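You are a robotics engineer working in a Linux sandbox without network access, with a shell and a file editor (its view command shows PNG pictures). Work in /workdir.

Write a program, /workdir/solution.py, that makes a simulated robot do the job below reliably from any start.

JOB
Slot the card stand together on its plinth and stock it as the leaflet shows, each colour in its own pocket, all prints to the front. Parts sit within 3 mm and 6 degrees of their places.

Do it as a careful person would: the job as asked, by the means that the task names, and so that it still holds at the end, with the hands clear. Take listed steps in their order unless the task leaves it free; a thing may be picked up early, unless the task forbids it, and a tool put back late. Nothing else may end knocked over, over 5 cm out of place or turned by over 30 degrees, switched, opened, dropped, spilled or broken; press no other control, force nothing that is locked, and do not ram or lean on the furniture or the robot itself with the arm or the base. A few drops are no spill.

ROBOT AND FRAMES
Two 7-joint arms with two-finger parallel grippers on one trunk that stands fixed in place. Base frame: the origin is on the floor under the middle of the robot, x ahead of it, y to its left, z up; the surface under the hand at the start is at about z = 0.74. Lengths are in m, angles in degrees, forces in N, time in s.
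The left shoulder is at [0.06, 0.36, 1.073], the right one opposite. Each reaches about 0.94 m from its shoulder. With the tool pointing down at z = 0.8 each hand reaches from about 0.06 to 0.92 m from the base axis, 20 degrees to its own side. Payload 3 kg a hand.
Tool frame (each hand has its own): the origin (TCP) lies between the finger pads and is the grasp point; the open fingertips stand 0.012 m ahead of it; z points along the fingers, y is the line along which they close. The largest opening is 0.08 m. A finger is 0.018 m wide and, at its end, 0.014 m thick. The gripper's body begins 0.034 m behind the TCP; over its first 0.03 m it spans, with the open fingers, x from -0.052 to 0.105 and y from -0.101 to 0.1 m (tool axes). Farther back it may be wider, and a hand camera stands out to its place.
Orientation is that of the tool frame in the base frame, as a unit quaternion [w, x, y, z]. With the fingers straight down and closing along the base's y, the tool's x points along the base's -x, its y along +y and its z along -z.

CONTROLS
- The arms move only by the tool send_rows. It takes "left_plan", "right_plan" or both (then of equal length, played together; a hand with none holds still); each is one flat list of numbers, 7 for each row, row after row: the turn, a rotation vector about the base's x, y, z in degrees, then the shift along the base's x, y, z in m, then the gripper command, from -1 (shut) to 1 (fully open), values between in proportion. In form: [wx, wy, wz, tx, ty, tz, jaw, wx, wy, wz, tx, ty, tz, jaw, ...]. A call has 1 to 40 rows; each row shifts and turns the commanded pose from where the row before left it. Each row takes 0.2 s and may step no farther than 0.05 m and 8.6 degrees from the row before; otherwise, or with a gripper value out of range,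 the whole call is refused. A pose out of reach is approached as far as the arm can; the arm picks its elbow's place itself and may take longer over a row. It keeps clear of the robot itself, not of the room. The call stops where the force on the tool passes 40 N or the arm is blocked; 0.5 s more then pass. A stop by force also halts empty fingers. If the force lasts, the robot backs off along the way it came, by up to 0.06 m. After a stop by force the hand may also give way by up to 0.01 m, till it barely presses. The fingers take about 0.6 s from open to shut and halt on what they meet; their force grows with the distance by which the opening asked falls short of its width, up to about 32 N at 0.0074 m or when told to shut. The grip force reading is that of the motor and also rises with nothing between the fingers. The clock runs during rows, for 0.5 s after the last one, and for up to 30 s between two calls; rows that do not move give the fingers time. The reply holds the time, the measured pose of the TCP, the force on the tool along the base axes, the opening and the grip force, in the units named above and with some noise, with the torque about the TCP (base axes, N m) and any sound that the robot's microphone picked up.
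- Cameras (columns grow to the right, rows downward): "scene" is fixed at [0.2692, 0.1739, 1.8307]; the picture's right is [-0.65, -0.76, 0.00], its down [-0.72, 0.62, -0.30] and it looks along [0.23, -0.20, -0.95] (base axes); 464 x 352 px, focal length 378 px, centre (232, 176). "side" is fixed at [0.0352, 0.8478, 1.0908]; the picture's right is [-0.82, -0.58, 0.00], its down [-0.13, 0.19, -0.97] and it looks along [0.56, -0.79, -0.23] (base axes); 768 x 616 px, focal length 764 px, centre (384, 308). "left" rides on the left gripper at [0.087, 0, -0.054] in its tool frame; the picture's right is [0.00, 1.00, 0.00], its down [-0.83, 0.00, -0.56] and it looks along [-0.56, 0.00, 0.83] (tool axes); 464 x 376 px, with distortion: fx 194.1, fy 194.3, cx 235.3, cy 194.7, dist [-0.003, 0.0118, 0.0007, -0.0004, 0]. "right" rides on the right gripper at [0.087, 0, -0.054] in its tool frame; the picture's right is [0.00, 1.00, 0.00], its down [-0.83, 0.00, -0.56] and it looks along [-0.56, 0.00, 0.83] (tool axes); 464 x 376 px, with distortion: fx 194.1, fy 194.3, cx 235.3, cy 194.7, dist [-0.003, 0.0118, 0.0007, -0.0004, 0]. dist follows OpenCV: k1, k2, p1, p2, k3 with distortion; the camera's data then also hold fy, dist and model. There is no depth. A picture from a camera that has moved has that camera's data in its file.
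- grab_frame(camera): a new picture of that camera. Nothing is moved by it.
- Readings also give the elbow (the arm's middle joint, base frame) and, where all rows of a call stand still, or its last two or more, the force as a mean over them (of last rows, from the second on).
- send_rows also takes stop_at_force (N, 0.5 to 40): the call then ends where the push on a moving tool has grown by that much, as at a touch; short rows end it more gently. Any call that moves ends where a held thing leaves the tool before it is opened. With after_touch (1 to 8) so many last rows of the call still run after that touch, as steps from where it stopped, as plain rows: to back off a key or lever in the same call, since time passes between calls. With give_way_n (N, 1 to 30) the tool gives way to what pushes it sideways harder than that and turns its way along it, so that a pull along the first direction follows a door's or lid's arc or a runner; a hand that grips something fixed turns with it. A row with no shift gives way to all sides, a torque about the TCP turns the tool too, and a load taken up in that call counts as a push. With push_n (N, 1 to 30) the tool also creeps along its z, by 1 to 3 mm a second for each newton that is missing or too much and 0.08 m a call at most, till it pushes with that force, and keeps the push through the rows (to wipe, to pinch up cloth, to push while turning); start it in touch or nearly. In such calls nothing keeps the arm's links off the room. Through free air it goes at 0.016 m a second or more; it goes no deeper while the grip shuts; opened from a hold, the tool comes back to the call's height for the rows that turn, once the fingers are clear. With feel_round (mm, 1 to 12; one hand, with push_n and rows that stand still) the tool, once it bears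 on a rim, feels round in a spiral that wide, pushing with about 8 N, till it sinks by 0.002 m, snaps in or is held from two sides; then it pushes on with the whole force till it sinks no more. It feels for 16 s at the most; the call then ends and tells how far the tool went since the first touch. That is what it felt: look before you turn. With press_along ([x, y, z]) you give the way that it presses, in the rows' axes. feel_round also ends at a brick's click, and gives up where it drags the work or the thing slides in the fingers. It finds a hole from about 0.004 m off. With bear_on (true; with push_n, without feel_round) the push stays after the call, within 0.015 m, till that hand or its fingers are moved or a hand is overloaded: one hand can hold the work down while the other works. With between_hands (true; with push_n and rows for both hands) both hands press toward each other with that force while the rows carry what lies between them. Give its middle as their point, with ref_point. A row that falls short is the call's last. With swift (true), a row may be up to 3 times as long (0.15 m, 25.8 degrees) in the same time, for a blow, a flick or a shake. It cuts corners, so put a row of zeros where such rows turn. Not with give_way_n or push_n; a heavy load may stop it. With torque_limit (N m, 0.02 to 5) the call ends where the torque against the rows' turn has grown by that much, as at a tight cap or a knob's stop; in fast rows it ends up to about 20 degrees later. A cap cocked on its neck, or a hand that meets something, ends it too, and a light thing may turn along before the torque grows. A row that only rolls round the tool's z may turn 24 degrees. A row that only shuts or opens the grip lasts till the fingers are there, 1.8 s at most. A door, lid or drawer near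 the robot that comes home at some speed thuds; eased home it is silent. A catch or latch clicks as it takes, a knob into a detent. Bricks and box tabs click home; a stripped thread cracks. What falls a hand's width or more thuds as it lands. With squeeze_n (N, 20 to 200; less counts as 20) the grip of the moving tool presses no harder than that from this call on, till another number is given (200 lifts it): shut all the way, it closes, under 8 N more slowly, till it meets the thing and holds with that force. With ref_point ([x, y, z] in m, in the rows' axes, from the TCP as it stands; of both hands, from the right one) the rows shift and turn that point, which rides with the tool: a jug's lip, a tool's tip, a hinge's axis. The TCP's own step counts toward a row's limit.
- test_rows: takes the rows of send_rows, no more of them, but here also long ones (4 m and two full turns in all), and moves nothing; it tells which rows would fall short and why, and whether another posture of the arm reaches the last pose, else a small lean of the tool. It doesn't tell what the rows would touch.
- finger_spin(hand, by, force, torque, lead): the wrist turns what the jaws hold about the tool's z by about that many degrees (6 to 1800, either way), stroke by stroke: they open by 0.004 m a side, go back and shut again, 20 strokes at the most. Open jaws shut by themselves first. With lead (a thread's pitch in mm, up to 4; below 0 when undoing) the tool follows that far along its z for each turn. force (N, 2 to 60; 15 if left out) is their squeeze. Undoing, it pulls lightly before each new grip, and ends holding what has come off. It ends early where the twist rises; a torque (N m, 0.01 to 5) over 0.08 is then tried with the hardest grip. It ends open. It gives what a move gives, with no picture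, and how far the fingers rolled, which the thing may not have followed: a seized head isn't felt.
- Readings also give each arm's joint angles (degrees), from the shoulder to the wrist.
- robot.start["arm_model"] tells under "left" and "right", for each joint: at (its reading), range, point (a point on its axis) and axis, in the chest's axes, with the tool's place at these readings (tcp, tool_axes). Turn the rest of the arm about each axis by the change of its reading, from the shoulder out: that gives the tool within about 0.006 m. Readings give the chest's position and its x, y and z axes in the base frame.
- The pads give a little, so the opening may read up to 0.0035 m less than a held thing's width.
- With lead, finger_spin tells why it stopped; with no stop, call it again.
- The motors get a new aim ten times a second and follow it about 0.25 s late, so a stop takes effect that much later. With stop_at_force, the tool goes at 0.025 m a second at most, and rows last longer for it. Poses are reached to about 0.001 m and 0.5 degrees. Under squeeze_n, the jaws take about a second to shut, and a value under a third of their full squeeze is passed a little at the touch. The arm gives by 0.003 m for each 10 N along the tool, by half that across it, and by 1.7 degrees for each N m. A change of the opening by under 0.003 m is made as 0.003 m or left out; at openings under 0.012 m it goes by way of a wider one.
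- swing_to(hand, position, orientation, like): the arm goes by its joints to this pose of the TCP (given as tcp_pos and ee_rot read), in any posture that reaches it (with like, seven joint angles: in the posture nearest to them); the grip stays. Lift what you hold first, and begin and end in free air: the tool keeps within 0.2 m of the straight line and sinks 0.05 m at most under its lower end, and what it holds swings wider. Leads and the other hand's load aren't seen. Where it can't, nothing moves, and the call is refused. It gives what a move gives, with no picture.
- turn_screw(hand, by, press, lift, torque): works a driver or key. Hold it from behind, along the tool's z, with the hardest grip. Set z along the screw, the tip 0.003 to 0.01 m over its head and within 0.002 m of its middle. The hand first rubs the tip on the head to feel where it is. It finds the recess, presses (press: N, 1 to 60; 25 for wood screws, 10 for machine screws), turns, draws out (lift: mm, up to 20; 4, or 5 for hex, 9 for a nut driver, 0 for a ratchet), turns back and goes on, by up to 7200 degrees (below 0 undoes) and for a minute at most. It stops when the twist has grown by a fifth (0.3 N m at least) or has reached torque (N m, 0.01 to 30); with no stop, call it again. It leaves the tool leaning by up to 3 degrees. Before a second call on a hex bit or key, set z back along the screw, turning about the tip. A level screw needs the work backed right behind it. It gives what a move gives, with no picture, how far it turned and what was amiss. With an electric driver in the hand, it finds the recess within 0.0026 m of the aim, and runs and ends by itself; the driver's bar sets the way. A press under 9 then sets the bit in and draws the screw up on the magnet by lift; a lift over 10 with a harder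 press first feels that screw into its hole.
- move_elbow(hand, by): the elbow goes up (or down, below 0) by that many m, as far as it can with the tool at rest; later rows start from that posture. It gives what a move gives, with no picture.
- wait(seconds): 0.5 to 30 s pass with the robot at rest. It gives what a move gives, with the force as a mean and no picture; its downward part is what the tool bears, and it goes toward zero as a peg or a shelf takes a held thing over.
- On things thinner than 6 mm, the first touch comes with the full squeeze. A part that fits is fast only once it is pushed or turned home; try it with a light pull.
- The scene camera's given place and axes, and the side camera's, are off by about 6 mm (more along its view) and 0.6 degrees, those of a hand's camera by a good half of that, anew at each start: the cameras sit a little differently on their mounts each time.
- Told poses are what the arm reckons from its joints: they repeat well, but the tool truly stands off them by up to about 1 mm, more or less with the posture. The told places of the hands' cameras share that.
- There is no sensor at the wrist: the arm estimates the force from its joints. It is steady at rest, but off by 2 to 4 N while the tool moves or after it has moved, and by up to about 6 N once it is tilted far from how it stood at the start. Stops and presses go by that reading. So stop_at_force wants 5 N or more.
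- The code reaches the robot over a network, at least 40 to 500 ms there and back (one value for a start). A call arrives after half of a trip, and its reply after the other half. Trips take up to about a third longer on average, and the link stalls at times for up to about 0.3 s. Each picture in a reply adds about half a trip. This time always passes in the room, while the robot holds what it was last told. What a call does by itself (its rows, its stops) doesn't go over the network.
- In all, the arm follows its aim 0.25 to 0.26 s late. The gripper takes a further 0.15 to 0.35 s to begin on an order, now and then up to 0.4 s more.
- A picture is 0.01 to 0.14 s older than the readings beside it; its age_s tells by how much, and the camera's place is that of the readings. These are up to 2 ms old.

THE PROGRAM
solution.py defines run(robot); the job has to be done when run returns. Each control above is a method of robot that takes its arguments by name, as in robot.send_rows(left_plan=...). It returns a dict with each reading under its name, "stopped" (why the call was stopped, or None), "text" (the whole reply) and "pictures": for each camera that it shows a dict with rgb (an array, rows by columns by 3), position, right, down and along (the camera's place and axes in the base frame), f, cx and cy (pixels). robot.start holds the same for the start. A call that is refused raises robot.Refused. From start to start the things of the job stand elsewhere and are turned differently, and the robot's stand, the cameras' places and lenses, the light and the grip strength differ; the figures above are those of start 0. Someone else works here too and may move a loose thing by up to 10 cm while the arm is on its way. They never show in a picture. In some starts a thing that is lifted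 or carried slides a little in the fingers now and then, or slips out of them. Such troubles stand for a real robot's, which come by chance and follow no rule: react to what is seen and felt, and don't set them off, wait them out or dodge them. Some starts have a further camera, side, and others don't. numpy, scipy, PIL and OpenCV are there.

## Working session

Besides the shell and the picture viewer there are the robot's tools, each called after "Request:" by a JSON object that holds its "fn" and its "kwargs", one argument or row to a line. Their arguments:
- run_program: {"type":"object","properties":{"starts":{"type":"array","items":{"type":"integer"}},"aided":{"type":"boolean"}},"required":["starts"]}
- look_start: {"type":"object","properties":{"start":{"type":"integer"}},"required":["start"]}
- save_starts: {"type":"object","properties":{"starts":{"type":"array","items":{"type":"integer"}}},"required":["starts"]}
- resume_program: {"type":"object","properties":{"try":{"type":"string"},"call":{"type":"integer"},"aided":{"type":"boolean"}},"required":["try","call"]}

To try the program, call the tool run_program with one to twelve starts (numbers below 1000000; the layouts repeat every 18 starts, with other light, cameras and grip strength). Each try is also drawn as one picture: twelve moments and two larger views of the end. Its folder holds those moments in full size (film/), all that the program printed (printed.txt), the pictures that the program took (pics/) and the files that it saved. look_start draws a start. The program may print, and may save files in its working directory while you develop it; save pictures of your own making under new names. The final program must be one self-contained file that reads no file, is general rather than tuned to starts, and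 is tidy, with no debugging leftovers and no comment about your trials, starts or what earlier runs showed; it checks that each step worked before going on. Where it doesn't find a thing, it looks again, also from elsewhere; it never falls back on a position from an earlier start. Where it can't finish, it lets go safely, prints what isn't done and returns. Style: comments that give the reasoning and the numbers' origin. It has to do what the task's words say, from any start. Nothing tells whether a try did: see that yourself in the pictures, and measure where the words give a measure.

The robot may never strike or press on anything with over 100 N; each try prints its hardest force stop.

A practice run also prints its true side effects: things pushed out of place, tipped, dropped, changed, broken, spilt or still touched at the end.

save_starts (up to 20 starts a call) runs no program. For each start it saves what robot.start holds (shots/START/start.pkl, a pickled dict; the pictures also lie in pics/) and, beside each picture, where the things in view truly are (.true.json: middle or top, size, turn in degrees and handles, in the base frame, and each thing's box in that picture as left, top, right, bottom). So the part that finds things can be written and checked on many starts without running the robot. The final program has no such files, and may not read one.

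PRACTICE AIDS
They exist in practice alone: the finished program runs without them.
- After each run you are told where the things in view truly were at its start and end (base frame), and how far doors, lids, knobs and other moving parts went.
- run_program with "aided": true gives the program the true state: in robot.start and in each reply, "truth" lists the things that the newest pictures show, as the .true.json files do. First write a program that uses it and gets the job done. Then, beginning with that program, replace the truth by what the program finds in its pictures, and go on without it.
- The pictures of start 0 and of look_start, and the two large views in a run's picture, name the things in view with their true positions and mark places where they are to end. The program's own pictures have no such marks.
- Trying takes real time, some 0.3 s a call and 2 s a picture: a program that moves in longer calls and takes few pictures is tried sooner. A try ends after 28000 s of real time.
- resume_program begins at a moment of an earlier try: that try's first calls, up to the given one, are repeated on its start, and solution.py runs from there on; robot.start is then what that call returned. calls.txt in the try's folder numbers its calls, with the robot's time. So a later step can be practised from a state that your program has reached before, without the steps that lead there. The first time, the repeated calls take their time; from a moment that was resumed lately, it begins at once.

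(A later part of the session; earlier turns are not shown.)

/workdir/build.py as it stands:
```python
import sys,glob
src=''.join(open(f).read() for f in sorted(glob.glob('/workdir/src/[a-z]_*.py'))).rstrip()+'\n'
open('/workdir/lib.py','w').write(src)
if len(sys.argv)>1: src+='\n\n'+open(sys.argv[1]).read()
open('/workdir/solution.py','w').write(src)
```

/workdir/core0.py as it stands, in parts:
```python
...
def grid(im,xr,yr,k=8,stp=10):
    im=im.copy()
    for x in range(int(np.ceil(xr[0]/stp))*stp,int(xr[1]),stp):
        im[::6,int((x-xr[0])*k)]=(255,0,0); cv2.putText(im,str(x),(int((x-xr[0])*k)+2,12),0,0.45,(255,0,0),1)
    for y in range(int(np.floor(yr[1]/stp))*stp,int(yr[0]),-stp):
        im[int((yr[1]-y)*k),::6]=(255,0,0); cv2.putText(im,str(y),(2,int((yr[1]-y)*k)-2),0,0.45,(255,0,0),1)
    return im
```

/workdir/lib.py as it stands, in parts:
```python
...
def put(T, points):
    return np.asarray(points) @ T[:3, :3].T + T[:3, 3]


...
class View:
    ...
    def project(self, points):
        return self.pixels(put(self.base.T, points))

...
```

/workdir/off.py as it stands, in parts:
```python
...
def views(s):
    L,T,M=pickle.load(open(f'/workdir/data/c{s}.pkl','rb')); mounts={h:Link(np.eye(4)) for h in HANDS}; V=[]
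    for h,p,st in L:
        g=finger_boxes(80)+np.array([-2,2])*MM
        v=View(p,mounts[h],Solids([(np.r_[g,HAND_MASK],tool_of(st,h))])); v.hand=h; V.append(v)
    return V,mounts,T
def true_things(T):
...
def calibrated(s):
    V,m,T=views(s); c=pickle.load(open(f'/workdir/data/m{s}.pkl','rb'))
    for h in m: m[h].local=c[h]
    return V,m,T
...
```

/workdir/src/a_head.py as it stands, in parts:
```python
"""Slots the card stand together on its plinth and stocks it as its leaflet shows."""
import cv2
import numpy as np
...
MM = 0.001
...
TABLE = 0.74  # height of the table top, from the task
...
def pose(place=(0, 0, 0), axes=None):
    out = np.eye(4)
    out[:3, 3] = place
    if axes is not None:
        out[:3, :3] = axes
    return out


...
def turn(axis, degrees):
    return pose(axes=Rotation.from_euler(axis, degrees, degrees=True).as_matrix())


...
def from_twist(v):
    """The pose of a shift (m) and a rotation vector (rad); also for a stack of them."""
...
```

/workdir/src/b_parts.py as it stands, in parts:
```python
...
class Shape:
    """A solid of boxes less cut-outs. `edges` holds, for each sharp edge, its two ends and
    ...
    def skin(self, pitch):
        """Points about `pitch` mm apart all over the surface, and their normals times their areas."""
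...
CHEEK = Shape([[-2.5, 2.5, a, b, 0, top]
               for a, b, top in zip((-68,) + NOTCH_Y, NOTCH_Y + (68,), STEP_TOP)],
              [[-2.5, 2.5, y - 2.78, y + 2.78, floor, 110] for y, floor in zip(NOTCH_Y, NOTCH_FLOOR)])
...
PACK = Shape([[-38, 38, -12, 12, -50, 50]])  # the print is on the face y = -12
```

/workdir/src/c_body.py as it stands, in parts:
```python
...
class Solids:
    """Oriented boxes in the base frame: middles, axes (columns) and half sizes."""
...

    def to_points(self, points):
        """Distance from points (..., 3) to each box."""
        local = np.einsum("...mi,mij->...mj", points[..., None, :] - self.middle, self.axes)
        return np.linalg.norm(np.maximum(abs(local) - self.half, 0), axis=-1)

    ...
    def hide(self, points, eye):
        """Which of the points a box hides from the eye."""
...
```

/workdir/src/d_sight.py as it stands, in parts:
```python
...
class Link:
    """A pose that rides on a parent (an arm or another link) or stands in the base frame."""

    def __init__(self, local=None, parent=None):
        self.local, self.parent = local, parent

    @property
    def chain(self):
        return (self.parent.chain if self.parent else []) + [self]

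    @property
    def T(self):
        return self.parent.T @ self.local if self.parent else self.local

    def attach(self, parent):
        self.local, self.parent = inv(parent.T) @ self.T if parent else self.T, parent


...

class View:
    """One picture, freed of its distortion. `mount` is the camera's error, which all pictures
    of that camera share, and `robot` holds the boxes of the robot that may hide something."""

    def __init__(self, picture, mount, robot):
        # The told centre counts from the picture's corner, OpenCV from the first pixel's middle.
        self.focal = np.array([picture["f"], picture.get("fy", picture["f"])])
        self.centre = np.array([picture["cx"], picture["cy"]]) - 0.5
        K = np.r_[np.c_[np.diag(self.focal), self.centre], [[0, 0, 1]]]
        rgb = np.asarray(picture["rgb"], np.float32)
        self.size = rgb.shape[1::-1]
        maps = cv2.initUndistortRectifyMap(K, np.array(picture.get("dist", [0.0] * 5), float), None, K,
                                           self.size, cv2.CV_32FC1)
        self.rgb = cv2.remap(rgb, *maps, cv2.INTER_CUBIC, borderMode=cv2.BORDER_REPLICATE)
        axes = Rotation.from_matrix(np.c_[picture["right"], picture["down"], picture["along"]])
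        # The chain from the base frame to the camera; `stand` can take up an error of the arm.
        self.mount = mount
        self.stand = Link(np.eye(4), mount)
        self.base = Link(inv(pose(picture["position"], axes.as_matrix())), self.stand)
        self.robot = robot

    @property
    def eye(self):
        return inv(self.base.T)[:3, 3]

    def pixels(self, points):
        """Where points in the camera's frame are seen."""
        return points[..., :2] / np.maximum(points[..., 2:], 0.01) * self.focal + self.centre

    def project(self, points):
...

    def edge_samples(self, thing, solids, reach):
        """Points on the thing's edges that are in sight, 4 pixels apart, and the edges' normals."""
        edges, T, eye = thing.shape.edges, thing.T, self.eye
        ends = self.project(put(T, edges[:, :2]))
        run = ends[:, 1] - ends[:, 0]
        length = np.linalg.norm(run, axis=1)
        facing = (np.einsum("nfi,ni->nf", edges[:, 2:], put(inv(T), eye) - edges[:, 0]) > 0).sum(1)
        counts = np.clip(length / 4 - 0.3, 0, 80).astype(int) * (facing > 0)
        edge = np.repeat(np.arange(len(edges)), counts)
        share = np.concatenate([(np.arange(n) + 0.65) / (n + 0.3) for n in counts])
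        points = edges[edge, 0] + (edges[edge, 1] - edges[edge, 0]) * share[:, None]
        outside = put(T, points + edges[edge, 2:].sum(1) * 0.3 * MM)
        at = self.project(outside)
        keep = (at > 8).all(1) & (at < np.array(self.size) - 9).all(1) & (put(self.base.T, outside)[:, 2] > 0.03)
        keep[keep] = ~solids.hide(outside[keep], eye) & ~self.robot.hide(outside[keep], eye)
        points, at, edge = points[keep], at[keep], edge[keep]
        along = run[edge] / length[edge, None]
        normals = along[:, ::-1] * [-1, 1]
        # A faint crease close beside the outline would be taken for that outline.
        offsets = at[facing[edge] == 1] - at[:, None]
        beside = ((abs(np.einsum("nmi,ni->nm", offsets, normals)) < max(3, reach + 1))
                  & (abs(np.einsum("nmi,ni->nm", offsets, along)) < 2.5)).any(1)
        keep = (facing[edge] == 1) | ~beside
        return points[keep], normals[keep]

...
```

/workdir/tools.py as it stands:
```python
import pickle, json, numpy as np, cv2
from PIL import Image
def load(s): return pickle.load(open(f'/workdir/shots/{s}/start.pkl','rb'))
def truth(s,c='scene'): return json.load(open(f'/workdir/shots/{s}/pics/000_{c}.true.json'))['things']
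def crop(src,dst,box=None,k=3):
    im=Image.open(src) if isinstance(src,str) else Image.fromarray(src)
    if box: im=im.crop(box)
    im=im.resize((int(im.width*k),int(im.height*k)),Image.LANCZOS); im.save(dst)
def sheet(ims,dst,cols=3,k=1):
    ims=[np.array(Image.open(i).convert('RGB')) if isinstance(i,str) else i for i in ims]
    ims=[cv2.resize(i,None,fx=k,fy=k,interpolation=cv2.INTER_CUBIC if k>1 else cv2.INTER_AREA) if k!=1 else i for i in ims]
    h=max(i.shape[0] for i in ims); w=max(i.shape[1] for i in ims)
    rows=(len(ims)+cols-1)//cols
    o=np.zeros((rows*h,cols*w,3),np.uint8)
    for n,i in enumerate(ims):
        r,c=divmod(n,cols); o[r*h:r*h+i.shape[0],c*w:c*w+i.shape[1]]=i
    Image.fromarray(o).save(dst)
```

View /workdir/v/a.png

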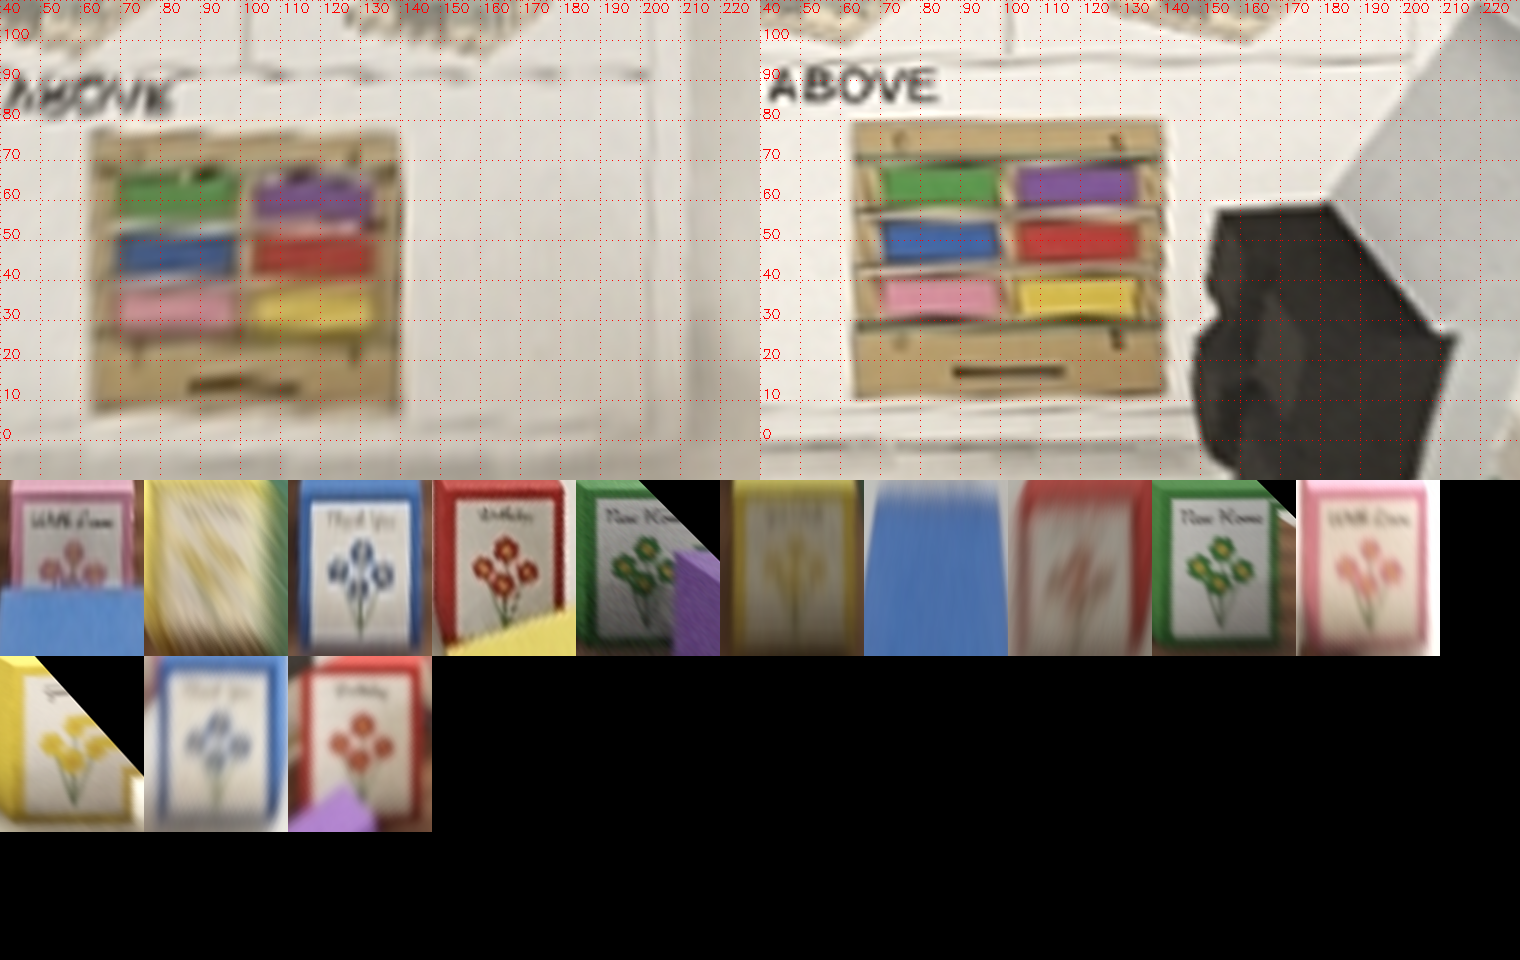

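```bash
cd /workdir && cat >> off.py <<'E'
def ortho(v,T,xr,yr,k,plane='xy'):
    x,y=np.meshgrid(np.arange(xr[0],xr[1],1/k),np.arange(yr[1],yr[0],-1/k))
    P=np.stack([x,y,0*x] if plane=='xy' else [x,0*x,y],-1)/1000
    return np.clip(cv2.remap(v.rgb,v.project(put(T,P)).astype(np.float32),None,cv2.INTER_CUBIC),0,255).astype(np.uint8)
from core0 import grid
E
cat > t.py <<'E'
from off import *
V,m,T=calibrated(11); th=true_things(T)
R=th[4].T; Y=th[9].T
ims=[grid(ortho(V[i],R,(-130,130),(-180,180),1.8),(-130,130),(-180,180),1.8,20) for i in (9,10)]
ims+=[grid(ortho(V[i],Y,(-130,130),(-120,280),1.8),(-130,130),(-120,280),1.8,20) for i in (0,2)]
sheet(ims,'v/a.png',4)
E
python3 t.py; python3 - <<'E'
import sys; sys.path.insert(0,'/workdir')
from tools import *
L=pickle.load(open('/workdir/log0.pkl','rb'))+pickle.load(open('/workdir/log1.pkl','rb'))
for i,r in enumerate(L):
    n,p=list(r['pictures'].items())[0]
    if n=='left': print(i,np.round(p['position'],2),np.round(p['along'],1),end=';')
E
```

```text
0 [0.36 0.33 1.05] [ 0.6 -0.  -0.8];13 [0.34 0.3  0.96] [ 0.5  0.2 -0.8];14 [0.47 0.34 0.97] [ 0.5  0.2 -0.8];15 [0.52 0.45 0.97] [ 0.2 -0.5 -0.8];16 [0.58 0.29 0.97] [-0.2  0.5 -0.8];17 [0.73 0.36 0.97] [-0.5  0.3 -0.8];30 [ 0.43 -0.04  0.94] [ 0.6  0.  -0.8];31 [ 0.51 -0.04  0.95] [ 0.2 -0.  -1. ];32 [ 0.37 -0.04  0.92] [ 0.8  0.  -0.7];33 [0.48 0.   0.97] [ 0.3 -0.3 -0.9];34 [0.52 0.   1.  ] [ 0.  -0.3 -0.9];35 [ 0.47 -0.09  1.  ] [ 0.3  0.3 -0.9];36 [0.62 0.45 0.92] [ 0.2 -0.5 -0.8];37 [0.62 0.45 0.88] [ 0.2 -0.5 -0.8];38 [0.62 0.45 0.88] [ 0.2 -0.5 -0.8];39 [0.62 0.45 1.05] [ 0.2 -0.5 -0.8];40 [0.43 0.08 0.98] [ 0.6 -0.  -0.8];45 [0.53 0.45 0.93] [ 0.2 -0.5 -0.8];46 [0.53 0.45 0.89] [ 0.2 -0.5 -0.8];47 [0.53 0.45 0.89] [ 0.2 -0.5 -0.8];48 [0.52 0.45 1.05] [ 0.2 -0.5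 -0.8];49 [0.43 0.08 0.98] [ 0.6 -0.  -0.8];54 [0.48 0.44 0.92] [ 0.2 -0.5 -0.8];55 [0.48 0.44 0.88] [ 0.2 -0.5 -0.8];56 [0.48 0.44 0.88] [ 0.2 -0.5 -0.8];57 [0.48 0.44 1.05] [ 0.2 -0.5 -0.8];58 [0.43 0.08 0.98] [ 0.6  0.  -0.8];63 [0.4  0.41 0.89] [ 0.2 -0.5 -0.8];64 [0.4  0.41 0.85] [ 0.2 -0.5 -0.8];65 [0.4  0.41 0.85] [ 0.2 -0.5 -0.8];66 [0.4  0.41 1.05] [ 0.2 -0.5 -0.8];67 [0.43 0.08 0.98] [ 0.6  0.  -0.8];
```

View /workdir/v/a.png

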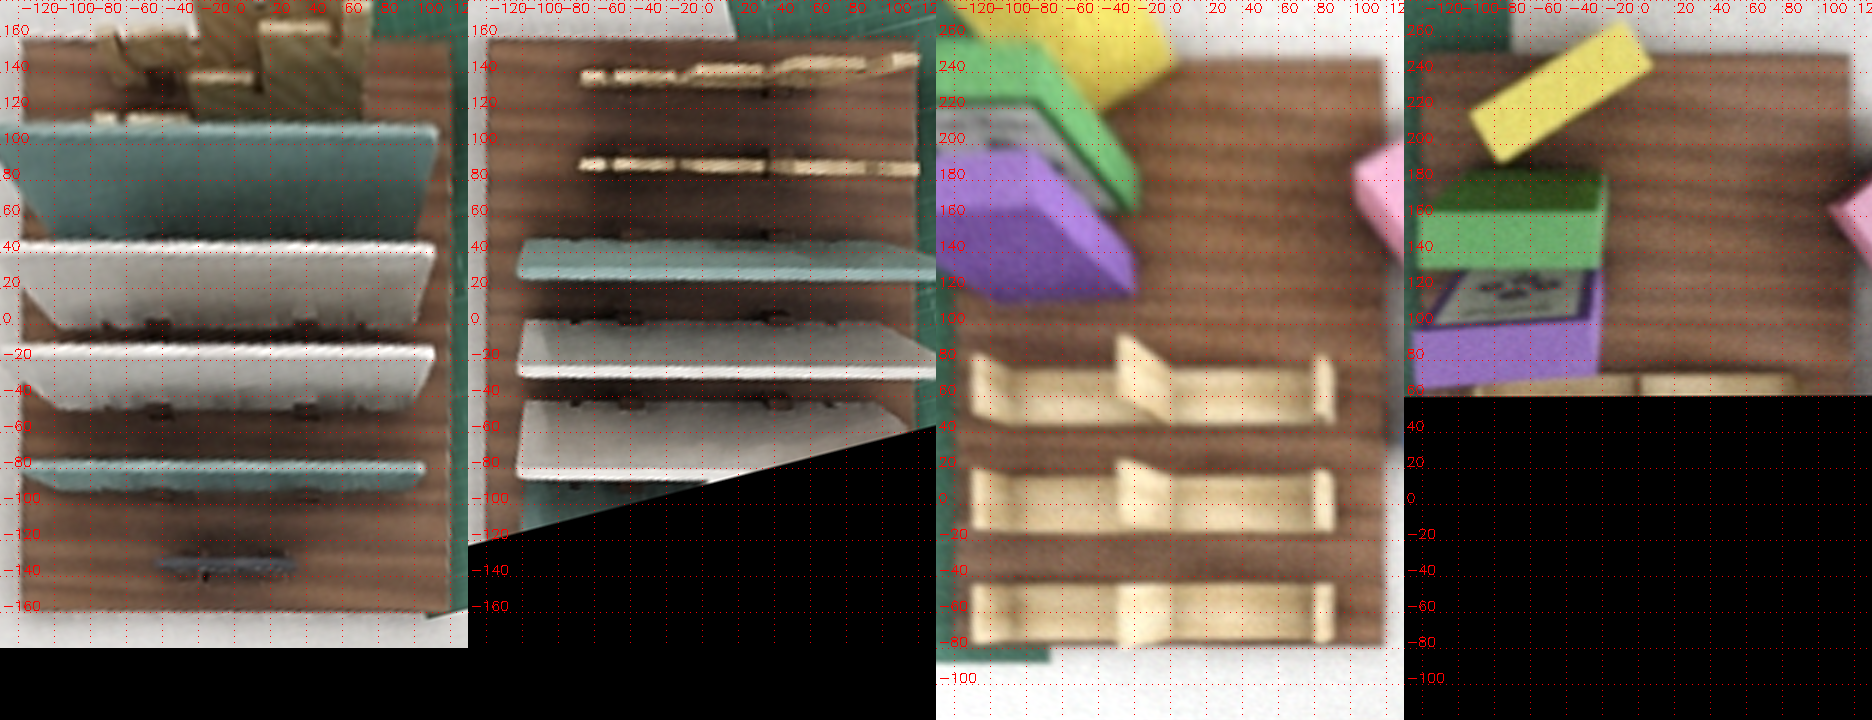

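```bash
cd /workdir
python3 - <<'E'
p='src/b_parts.py'; s=open(p).read()
s=s.rstrip()+'''
RACK = Shape([[-118, 118, -158, 158, 0, 8]])  # holds the flat parts upright between low posts
TRAY = Shape([[-120, 120, -162.5, 162.5, 0, 8]])
# The leaflet's face is y = 0 and leans back by 30 degrees; the box takes in its prop as well.
LEAFLET = Shape([[-211, 211, 0, 90, 0, 300]])
MAP_CELLS = [(x, z) for z in (35, 49, 63) for x in (85, 118)]  # front left ... rear right


'''
open(p,'w').write(s)
p='src/c_body.py'; s=open(p).read()
s=s.replace('''    def to_points(''','''    @property
    def corners(self):
        signs = np.array(list(np.ndindex(2, 2, 2))) * 2 - 1
        return self.middle[:, None] + np.einsum("mij,mkj->mki", self.axes, signs * self.half[:, None])

    def to_points(''')
open(p,'w').write(s)
p='src/d_sight.py'; s=open(p).read()
s=s.replace('''class View:
''','''# Hue (degrees), saturation and value that each material spans once white is balanced, as measured
# under many lights. The first entry that fits a pixel names it.
KINDS = {"pink": (-58, -4, 0.13, 0.52, 0.3, 2), "red": (-8, 9, 0.4, 1, 0.2, 2),
         "yellow": (45, 68, 0.38, 1, 0.25, 2), "green": (95, 130, 0.26, 1, 0.18, 2),
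         "blue": (205, 242, 0.26, 1, 0.15, 2), "purple": (252, 292, 0.22, 1, 0.15, 2),
         "wood": (30, 50, 0.18, 0.62, 0.35, 2), "brown": (8, 30, 0.1, 1, 0.16, 0.85),
         "mat": (135, 165, 0.24, 0.7, 0.16, 2), "teal": (110, 190, 0.1, 0.24, 0.2, 2),
         "white": (-60, 300, 0, 0.2, 0.33, 2), "dark": (-60, 300, 0, 1, 0, 0.33)}
NAMES = list(KINDS) + ["other", "hidden"]
PACK_COLOURS = tuple(NAMES[:6])


def white_of(rgb):
    """The colour cast: table, leaflet and fingers make near-white the commonest pale colour."""
    pale = rgb[::3, ::3].reshape(-1, 3)
    pale = pale[(pale.max(1) < 250) & (pale.min(1) > 60)]
    casts, cast = np.log(pale[:, ::2] / pale[:, 1:2]), np.array([0.04, -0.05])
    for radius in (0.2, 0.15, 0.1, 0.06, 0.04, 0.04):
        near = np.linalg.norm(casts - cast, axis=1) < radius
        cast = casts[near].mean(0) if near.any() else cast
    return np.exp([cast[0], 0, cast[1]])


class Mount(Link):
    """What all pictures of a camera share: its error against the told place, and its cast."""

    def __init__(self):
        super().__init__(np.eye(4))
        self.casts = []


class View:
''')
s=s.replace('''    """One picture, freed of its distortion. `mount` is the camera's error, which all pictures
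    of that camera share, and `robot` holds the boxes of the robot that may hide something."""''','''    """One picture, freed of its distortion; `robot` holds the boxes of what moves and hides."""''')
s=s.replace('''        self.robot = robot

''','''        self.robot = robot
        mount.casts.append(white_of(rgb))
        balanced = cv2.GaussianBlur(self.rgb, (0, 0), 0.6).clip(0) / (255 * np.median(mount.casts, 0))
        hue, sat, val = cv2.split(cv2.cvtColor(balanced.astype(np.float32), cv2.COLOR_RGB2HSV))
        hue = (hue + 60) % 360 - 60
        fits = [(hue >= a) & (hue <= b) & (sat >= c) & (sat <= d) & (val >= e) & (val <= f)
                for a, b, c, d, e, f in KINDS.values()]
        self.kinds = np.select(fits, range(len(fits)), NAMES.index("other")).astype(np.uint8)

''')
s=s.replace('''    def edge_samples(''','''    def cover(self, solids):
        """Mask of the pixels that these boxes cover, and one pixel more."""
        mask = np.zeros(self.kinds.shape, np.uint8)
        for corners in put(self.base.T, solids.corners):
            if corners[:, 2].max() > 0.02:
                cv2.fillConvexPoly(mask, cv2.convexHull(self.pixels(corners).round().astype(np.int32)), 1)
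        return cv2.dilate(mask, np.ones((3, 3))) > 0

    def edge_samples(''')
open(p,'w').write(s)
E
cat > src/e_find.py <<'E'
# ---------------------------------------------------------------- finding things by their colours

def merits(*wanted, worth=1.0):
    """What a pixel of each kind says for a surface of the wanted kinds. The ground speaks against
    it; the colour of some other thing says nothing, since that thing may stand in front."""
    table = dict.fromkeys(NAMES, 0.0)
    table.update(white=-1, brown=-1, mat=-1, other=-0.5, dark=-0.3)
    if "brown" in wanted or "white" in wanted:
        table.update(wood=-0.3)
    table.update(dict.fromkeys(wanted, worth))
    return tuple(table.values())


class Pattern:
    """Surface points with their area normals, and the merits that hold at each."""

    def __init__(self, *patches):
        self.points = np.concatenate([p for p, _, _ in patches]).astype(np.float32)
        self.normals = np.concatenate([n for _, n, _ in patches]).astype(np.float32)
        self.tables = tuple(table for _, _, table in patches)
        self.layer = np.concatenate([np.full(len(p), i) for i, (p, _, _) in enumerate(patches)])


def pattern_of(thing, pitch):
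    points, normals = thing.shape.skin(pitch)
    if thing.shape is not PACK:
        return Pattern((points, normals, merits(thing.colour)))
    # The label is 64 x 86 mm, white with flowers in the pack's colour. It counts for little, so
    # that a plain back, or the white table, is not taken for it.
    label = (normals[:, 1] < 0) & (abs(points[:, 0]) < 32 * MM) & (abs(points[:, 2]) < 43 * MM)
    return Pattern((points[~label], normals[~label], merits(thing.colour)),
                   (points[label], normals[label], merits(thing.colour, "white", "wood", "other", worth=0.4)))


def flat_patch(boxes, pitch, table, cut=()):
    """The face y = 0 of boxes on the leaflet, given as [x0, x1, z0, z1] in mm."""
    points, normals = Shape(*[[[a, b, 0, 1, c, d] for a, b, c, d in rows] for rows in (boxes, cut)]).skin(pitch)
    front = normals[:, 1] < 0
    return points[front], normals[front], table


def leaflet_pattern():
    """The bottom row of the leaflet: the finished stand on the left, the map on the right."""
    plan, cells, stand = [63, 141, 11, 80], [70, 133, 29, 69], [-122, -82, 22, 68]
    return Pattern(flat_patch([plan], 7, merits("wood", worth=2), [cells]),
                   flat_patch([cells], 7, merits(*PACK_COLOURS, worth=3)),
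                   flat_patch([stand], 10, merits(*PACK_COLOURS, "wood", "teal", "dark", "mat", "brown")),
                   flat_patch([[-200, 200, 5, 90]], 16, merits("white", worth=0.3), [plan, [-140, -65, 5, 90]]))


def rack_pattern(rack, parts):
    """The base's bare rim, and the top 20 mm of each part, which its neighbours do not hide."""
    points, normals = RACK.skin(16)
    rim = (normals[:, 2] > 0) & ((abs(points[:, 0]) > 0.1) | (points[:, 1] < -0.1))
    patches = [(points[rim], normals[rim], merits("brown"))]
    for part in parts:
        points, normals = part.shape.skin(20)
        top = points[:, 2] > part.shape.high[2] - (60 if part.shape is CHEEK else 20) * MM
        patches.append((put(part.local, points[top]), normals[top] @ part.local[:3, :3].T, merits(part.colour)))
    return Pattern(*patches)


class Evidence:
    """Views in which the robot and the things already known no longer count."""

    def __init__(self, views, known=()):
        self.views, self.kinds, self.maps = views, [], {}
        for view in views:
            kinds = view.kinds.copy()
            kinds[view.cover(view.robot)] = NAMES.index("hidden")
            for thing in known:
                own = np.isin(kinds, [NAMES.index(k) for k in (thing.colour, "white", "other", "dark")])
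                kinds[view.cover(Solids([(thing.shape.hull, thing.T)])) & (own | (thing.shape is LEAFLET))] \
                    = NAMES.index("hidden")
            self.kinds.append(np.pad(kinds[1:-1, 1:-1], 1, constant_values=NAMES.index("hidden")))

    def match(self, pattern, poses, blur):
        """For each pose, the area (m2) that bears the pattern out, less the area against it."""
        key = pattern.tables, blur
        if key not in self.maps:
            self.maps[key] = [np.stack([cv2.GaussianBlur(np.float32(table)[kinds], (0, 0), blur)
                                        for table in pattern.tables]) for kinds in self.kinds]
        gain = np.zeros(len(poses))
        for view, layers in zip(self.views, self.maps[key]):
            C = (view.base.T @ poses).astype(np.float32)
            points = C[:, :3, :3] @ pattern.points.T + C[:, :3, 3:]
            facing = -((C[:, :3, :3] @ pattern.normals.T) * points).sum(1) / np.sqrt((points ** 2).sum(1))
            depth = np.maximum(points[:, 2], 0.01)
            u, v = [(points[:, a] / depth * view.focal[a] + view.centre[a] + 0.5).astype(np.int32) for a in (0, 1)]
            inside = (u >= 0) & (u < view.size[0]) & (v >= 0) & (v < view.size[1]) & (facing > 0)
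            gain += (layers[pattern.layer, v * inside, u * inside] * facing * inside).sum(1)
        return gain

    def share(self, pattern, T):
        """Of the area that says something, the net share for the pattern; and that area per view."""
        either = copy.copy(pattern)
        either.tables = tuple(tuple(map(abs, table)) for table in pattern.tables)
        area = self.match(either, T[None], 0.7)[0]
        return self.match(pattern, T[None], 0.7)[0] / max(area, 1e-9), area / len(self.views)

    def likely_places(self, colours, region, height, count):
        """Places in the region ((x0, x1), (y0, y1)) where most views show one of the colours."""
        x, y = np.meshgrid(*[np.arange(a, b, 0.015) for a, b in region])
        places = np.stack([x.ravel(), y.ravel(), np.full(x.size, height)], 1)
        heat = np.zeros(len(places))
        for view, kinds in zip(self.views, self.kinds):
            blurred = cv2.GaussianBlur(np.float32(np.isin(kinds, [NAMES.index(c) for c in colours])), (0, 0), 7)
            heat += np.sqrt(cv2.remap(blurred, np.float32(view.project(places).reshape(x.shape + (2,))), None,
                                      cv2.INTER_NEAREST).ravel())
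        return places[np.argsort(-heat)[:count]]

    def climb(self, pattern, poses, wander, blurs, keep):
        """The best few of the poses, each moved by trial and error to where it matches best.
        `wander` is the spread of the first trials, about the base axes."""
        random = np.random.default_rng(0)
        for blur in blurs:
            gain = np.concatenate([self.match(pattern, poses[i:i + 1000], blur) for i in range(0, len(poses), 1000)])
            poses = poses[np.argsort(-gain)[:keep]]
            for shrink in (1, 0.8, 0.6, 0.5):
                moves = from_twist(random.normal(size=(len(poses), 16, 6)) * wander * shrink * blur / blurs[0]
                                   * (random.random((len(poses), 16, 6)) < 0.6) * (np.arange(16) > 0)[:, None])
                trials = np.repeat(poses[:, None], 16, 1)
                trials[..., :3, :3] = moves[..., :3, :3] @ trials[..., :3, :3]
                trials[..., :3, 3] += moves[..., :3, 3]
                gain = self.match(pattern, trials.reshape(-1, 4, 4), blur).reshape(-1, 16)
                poses = trials[np.arange(len(poses)), gain.argmax(1)]
            keep = max(keep // 2, 2)
        return poses[np.argsort(-gain.max(1))]


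def every_way(places, rests, yaws):
    """Poses for all places, ways to rest (poses over a place on the ground) and yaws."""
    turned = np.array([turn("z", yaw) @ rest for rest in rests for yaw in yaws])
    poses = np.tile(turned, (len(places), 1, 1, 1))
    poses[..., :2, 3] += places[:, None, :2]
    poses[..., 2, 3] += TABLE
    return poses.reshape(-1, 4, 4)


def resting(shape, *turns):
    """The shape, turned in these ways, on the ground with its middle over the origin."""
    out = []
    for T in turns:
        corners = put(T, shape.corners)
        out.append(pose(-np.r_[put(T, shape.middle)[:2], corners[:, 2].min()]) @ T)
    return out


E
sed -i 's/^import cv2$/import copy\n\nimport cv2/' src/a_head.py; python3 build.py
sed -i 's/mounts={h:Link(np.eye(4))/mounts={h:Mount()/' off.py
cat >> off.py <<'E'
PAL=np.array([(255,130,200),(255,0,0),(255,255,0),(0,255,0),(0,0,255),(150,0,255),(230,170,80),(100,50,20),(0,100,60),(0,220,220),(255,255,255),(0,0,0),(128,128,128),(60,60,90)],np.uint8)
E
cat > t.py <<'E'
from off import *
ims=[]
for s,idx in((2,(0,2,5,9)),(7,(1,3,10,12)),(12,(0,2,6,11))):
    V,m,T=calibrated(s); E=Evidence(V)
    ims+=[PAL[E.kinds[i]] for i in idx]
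sheet(ims,'v/a.png',4)
E
python3 t.py
```

```text
(no output)
```

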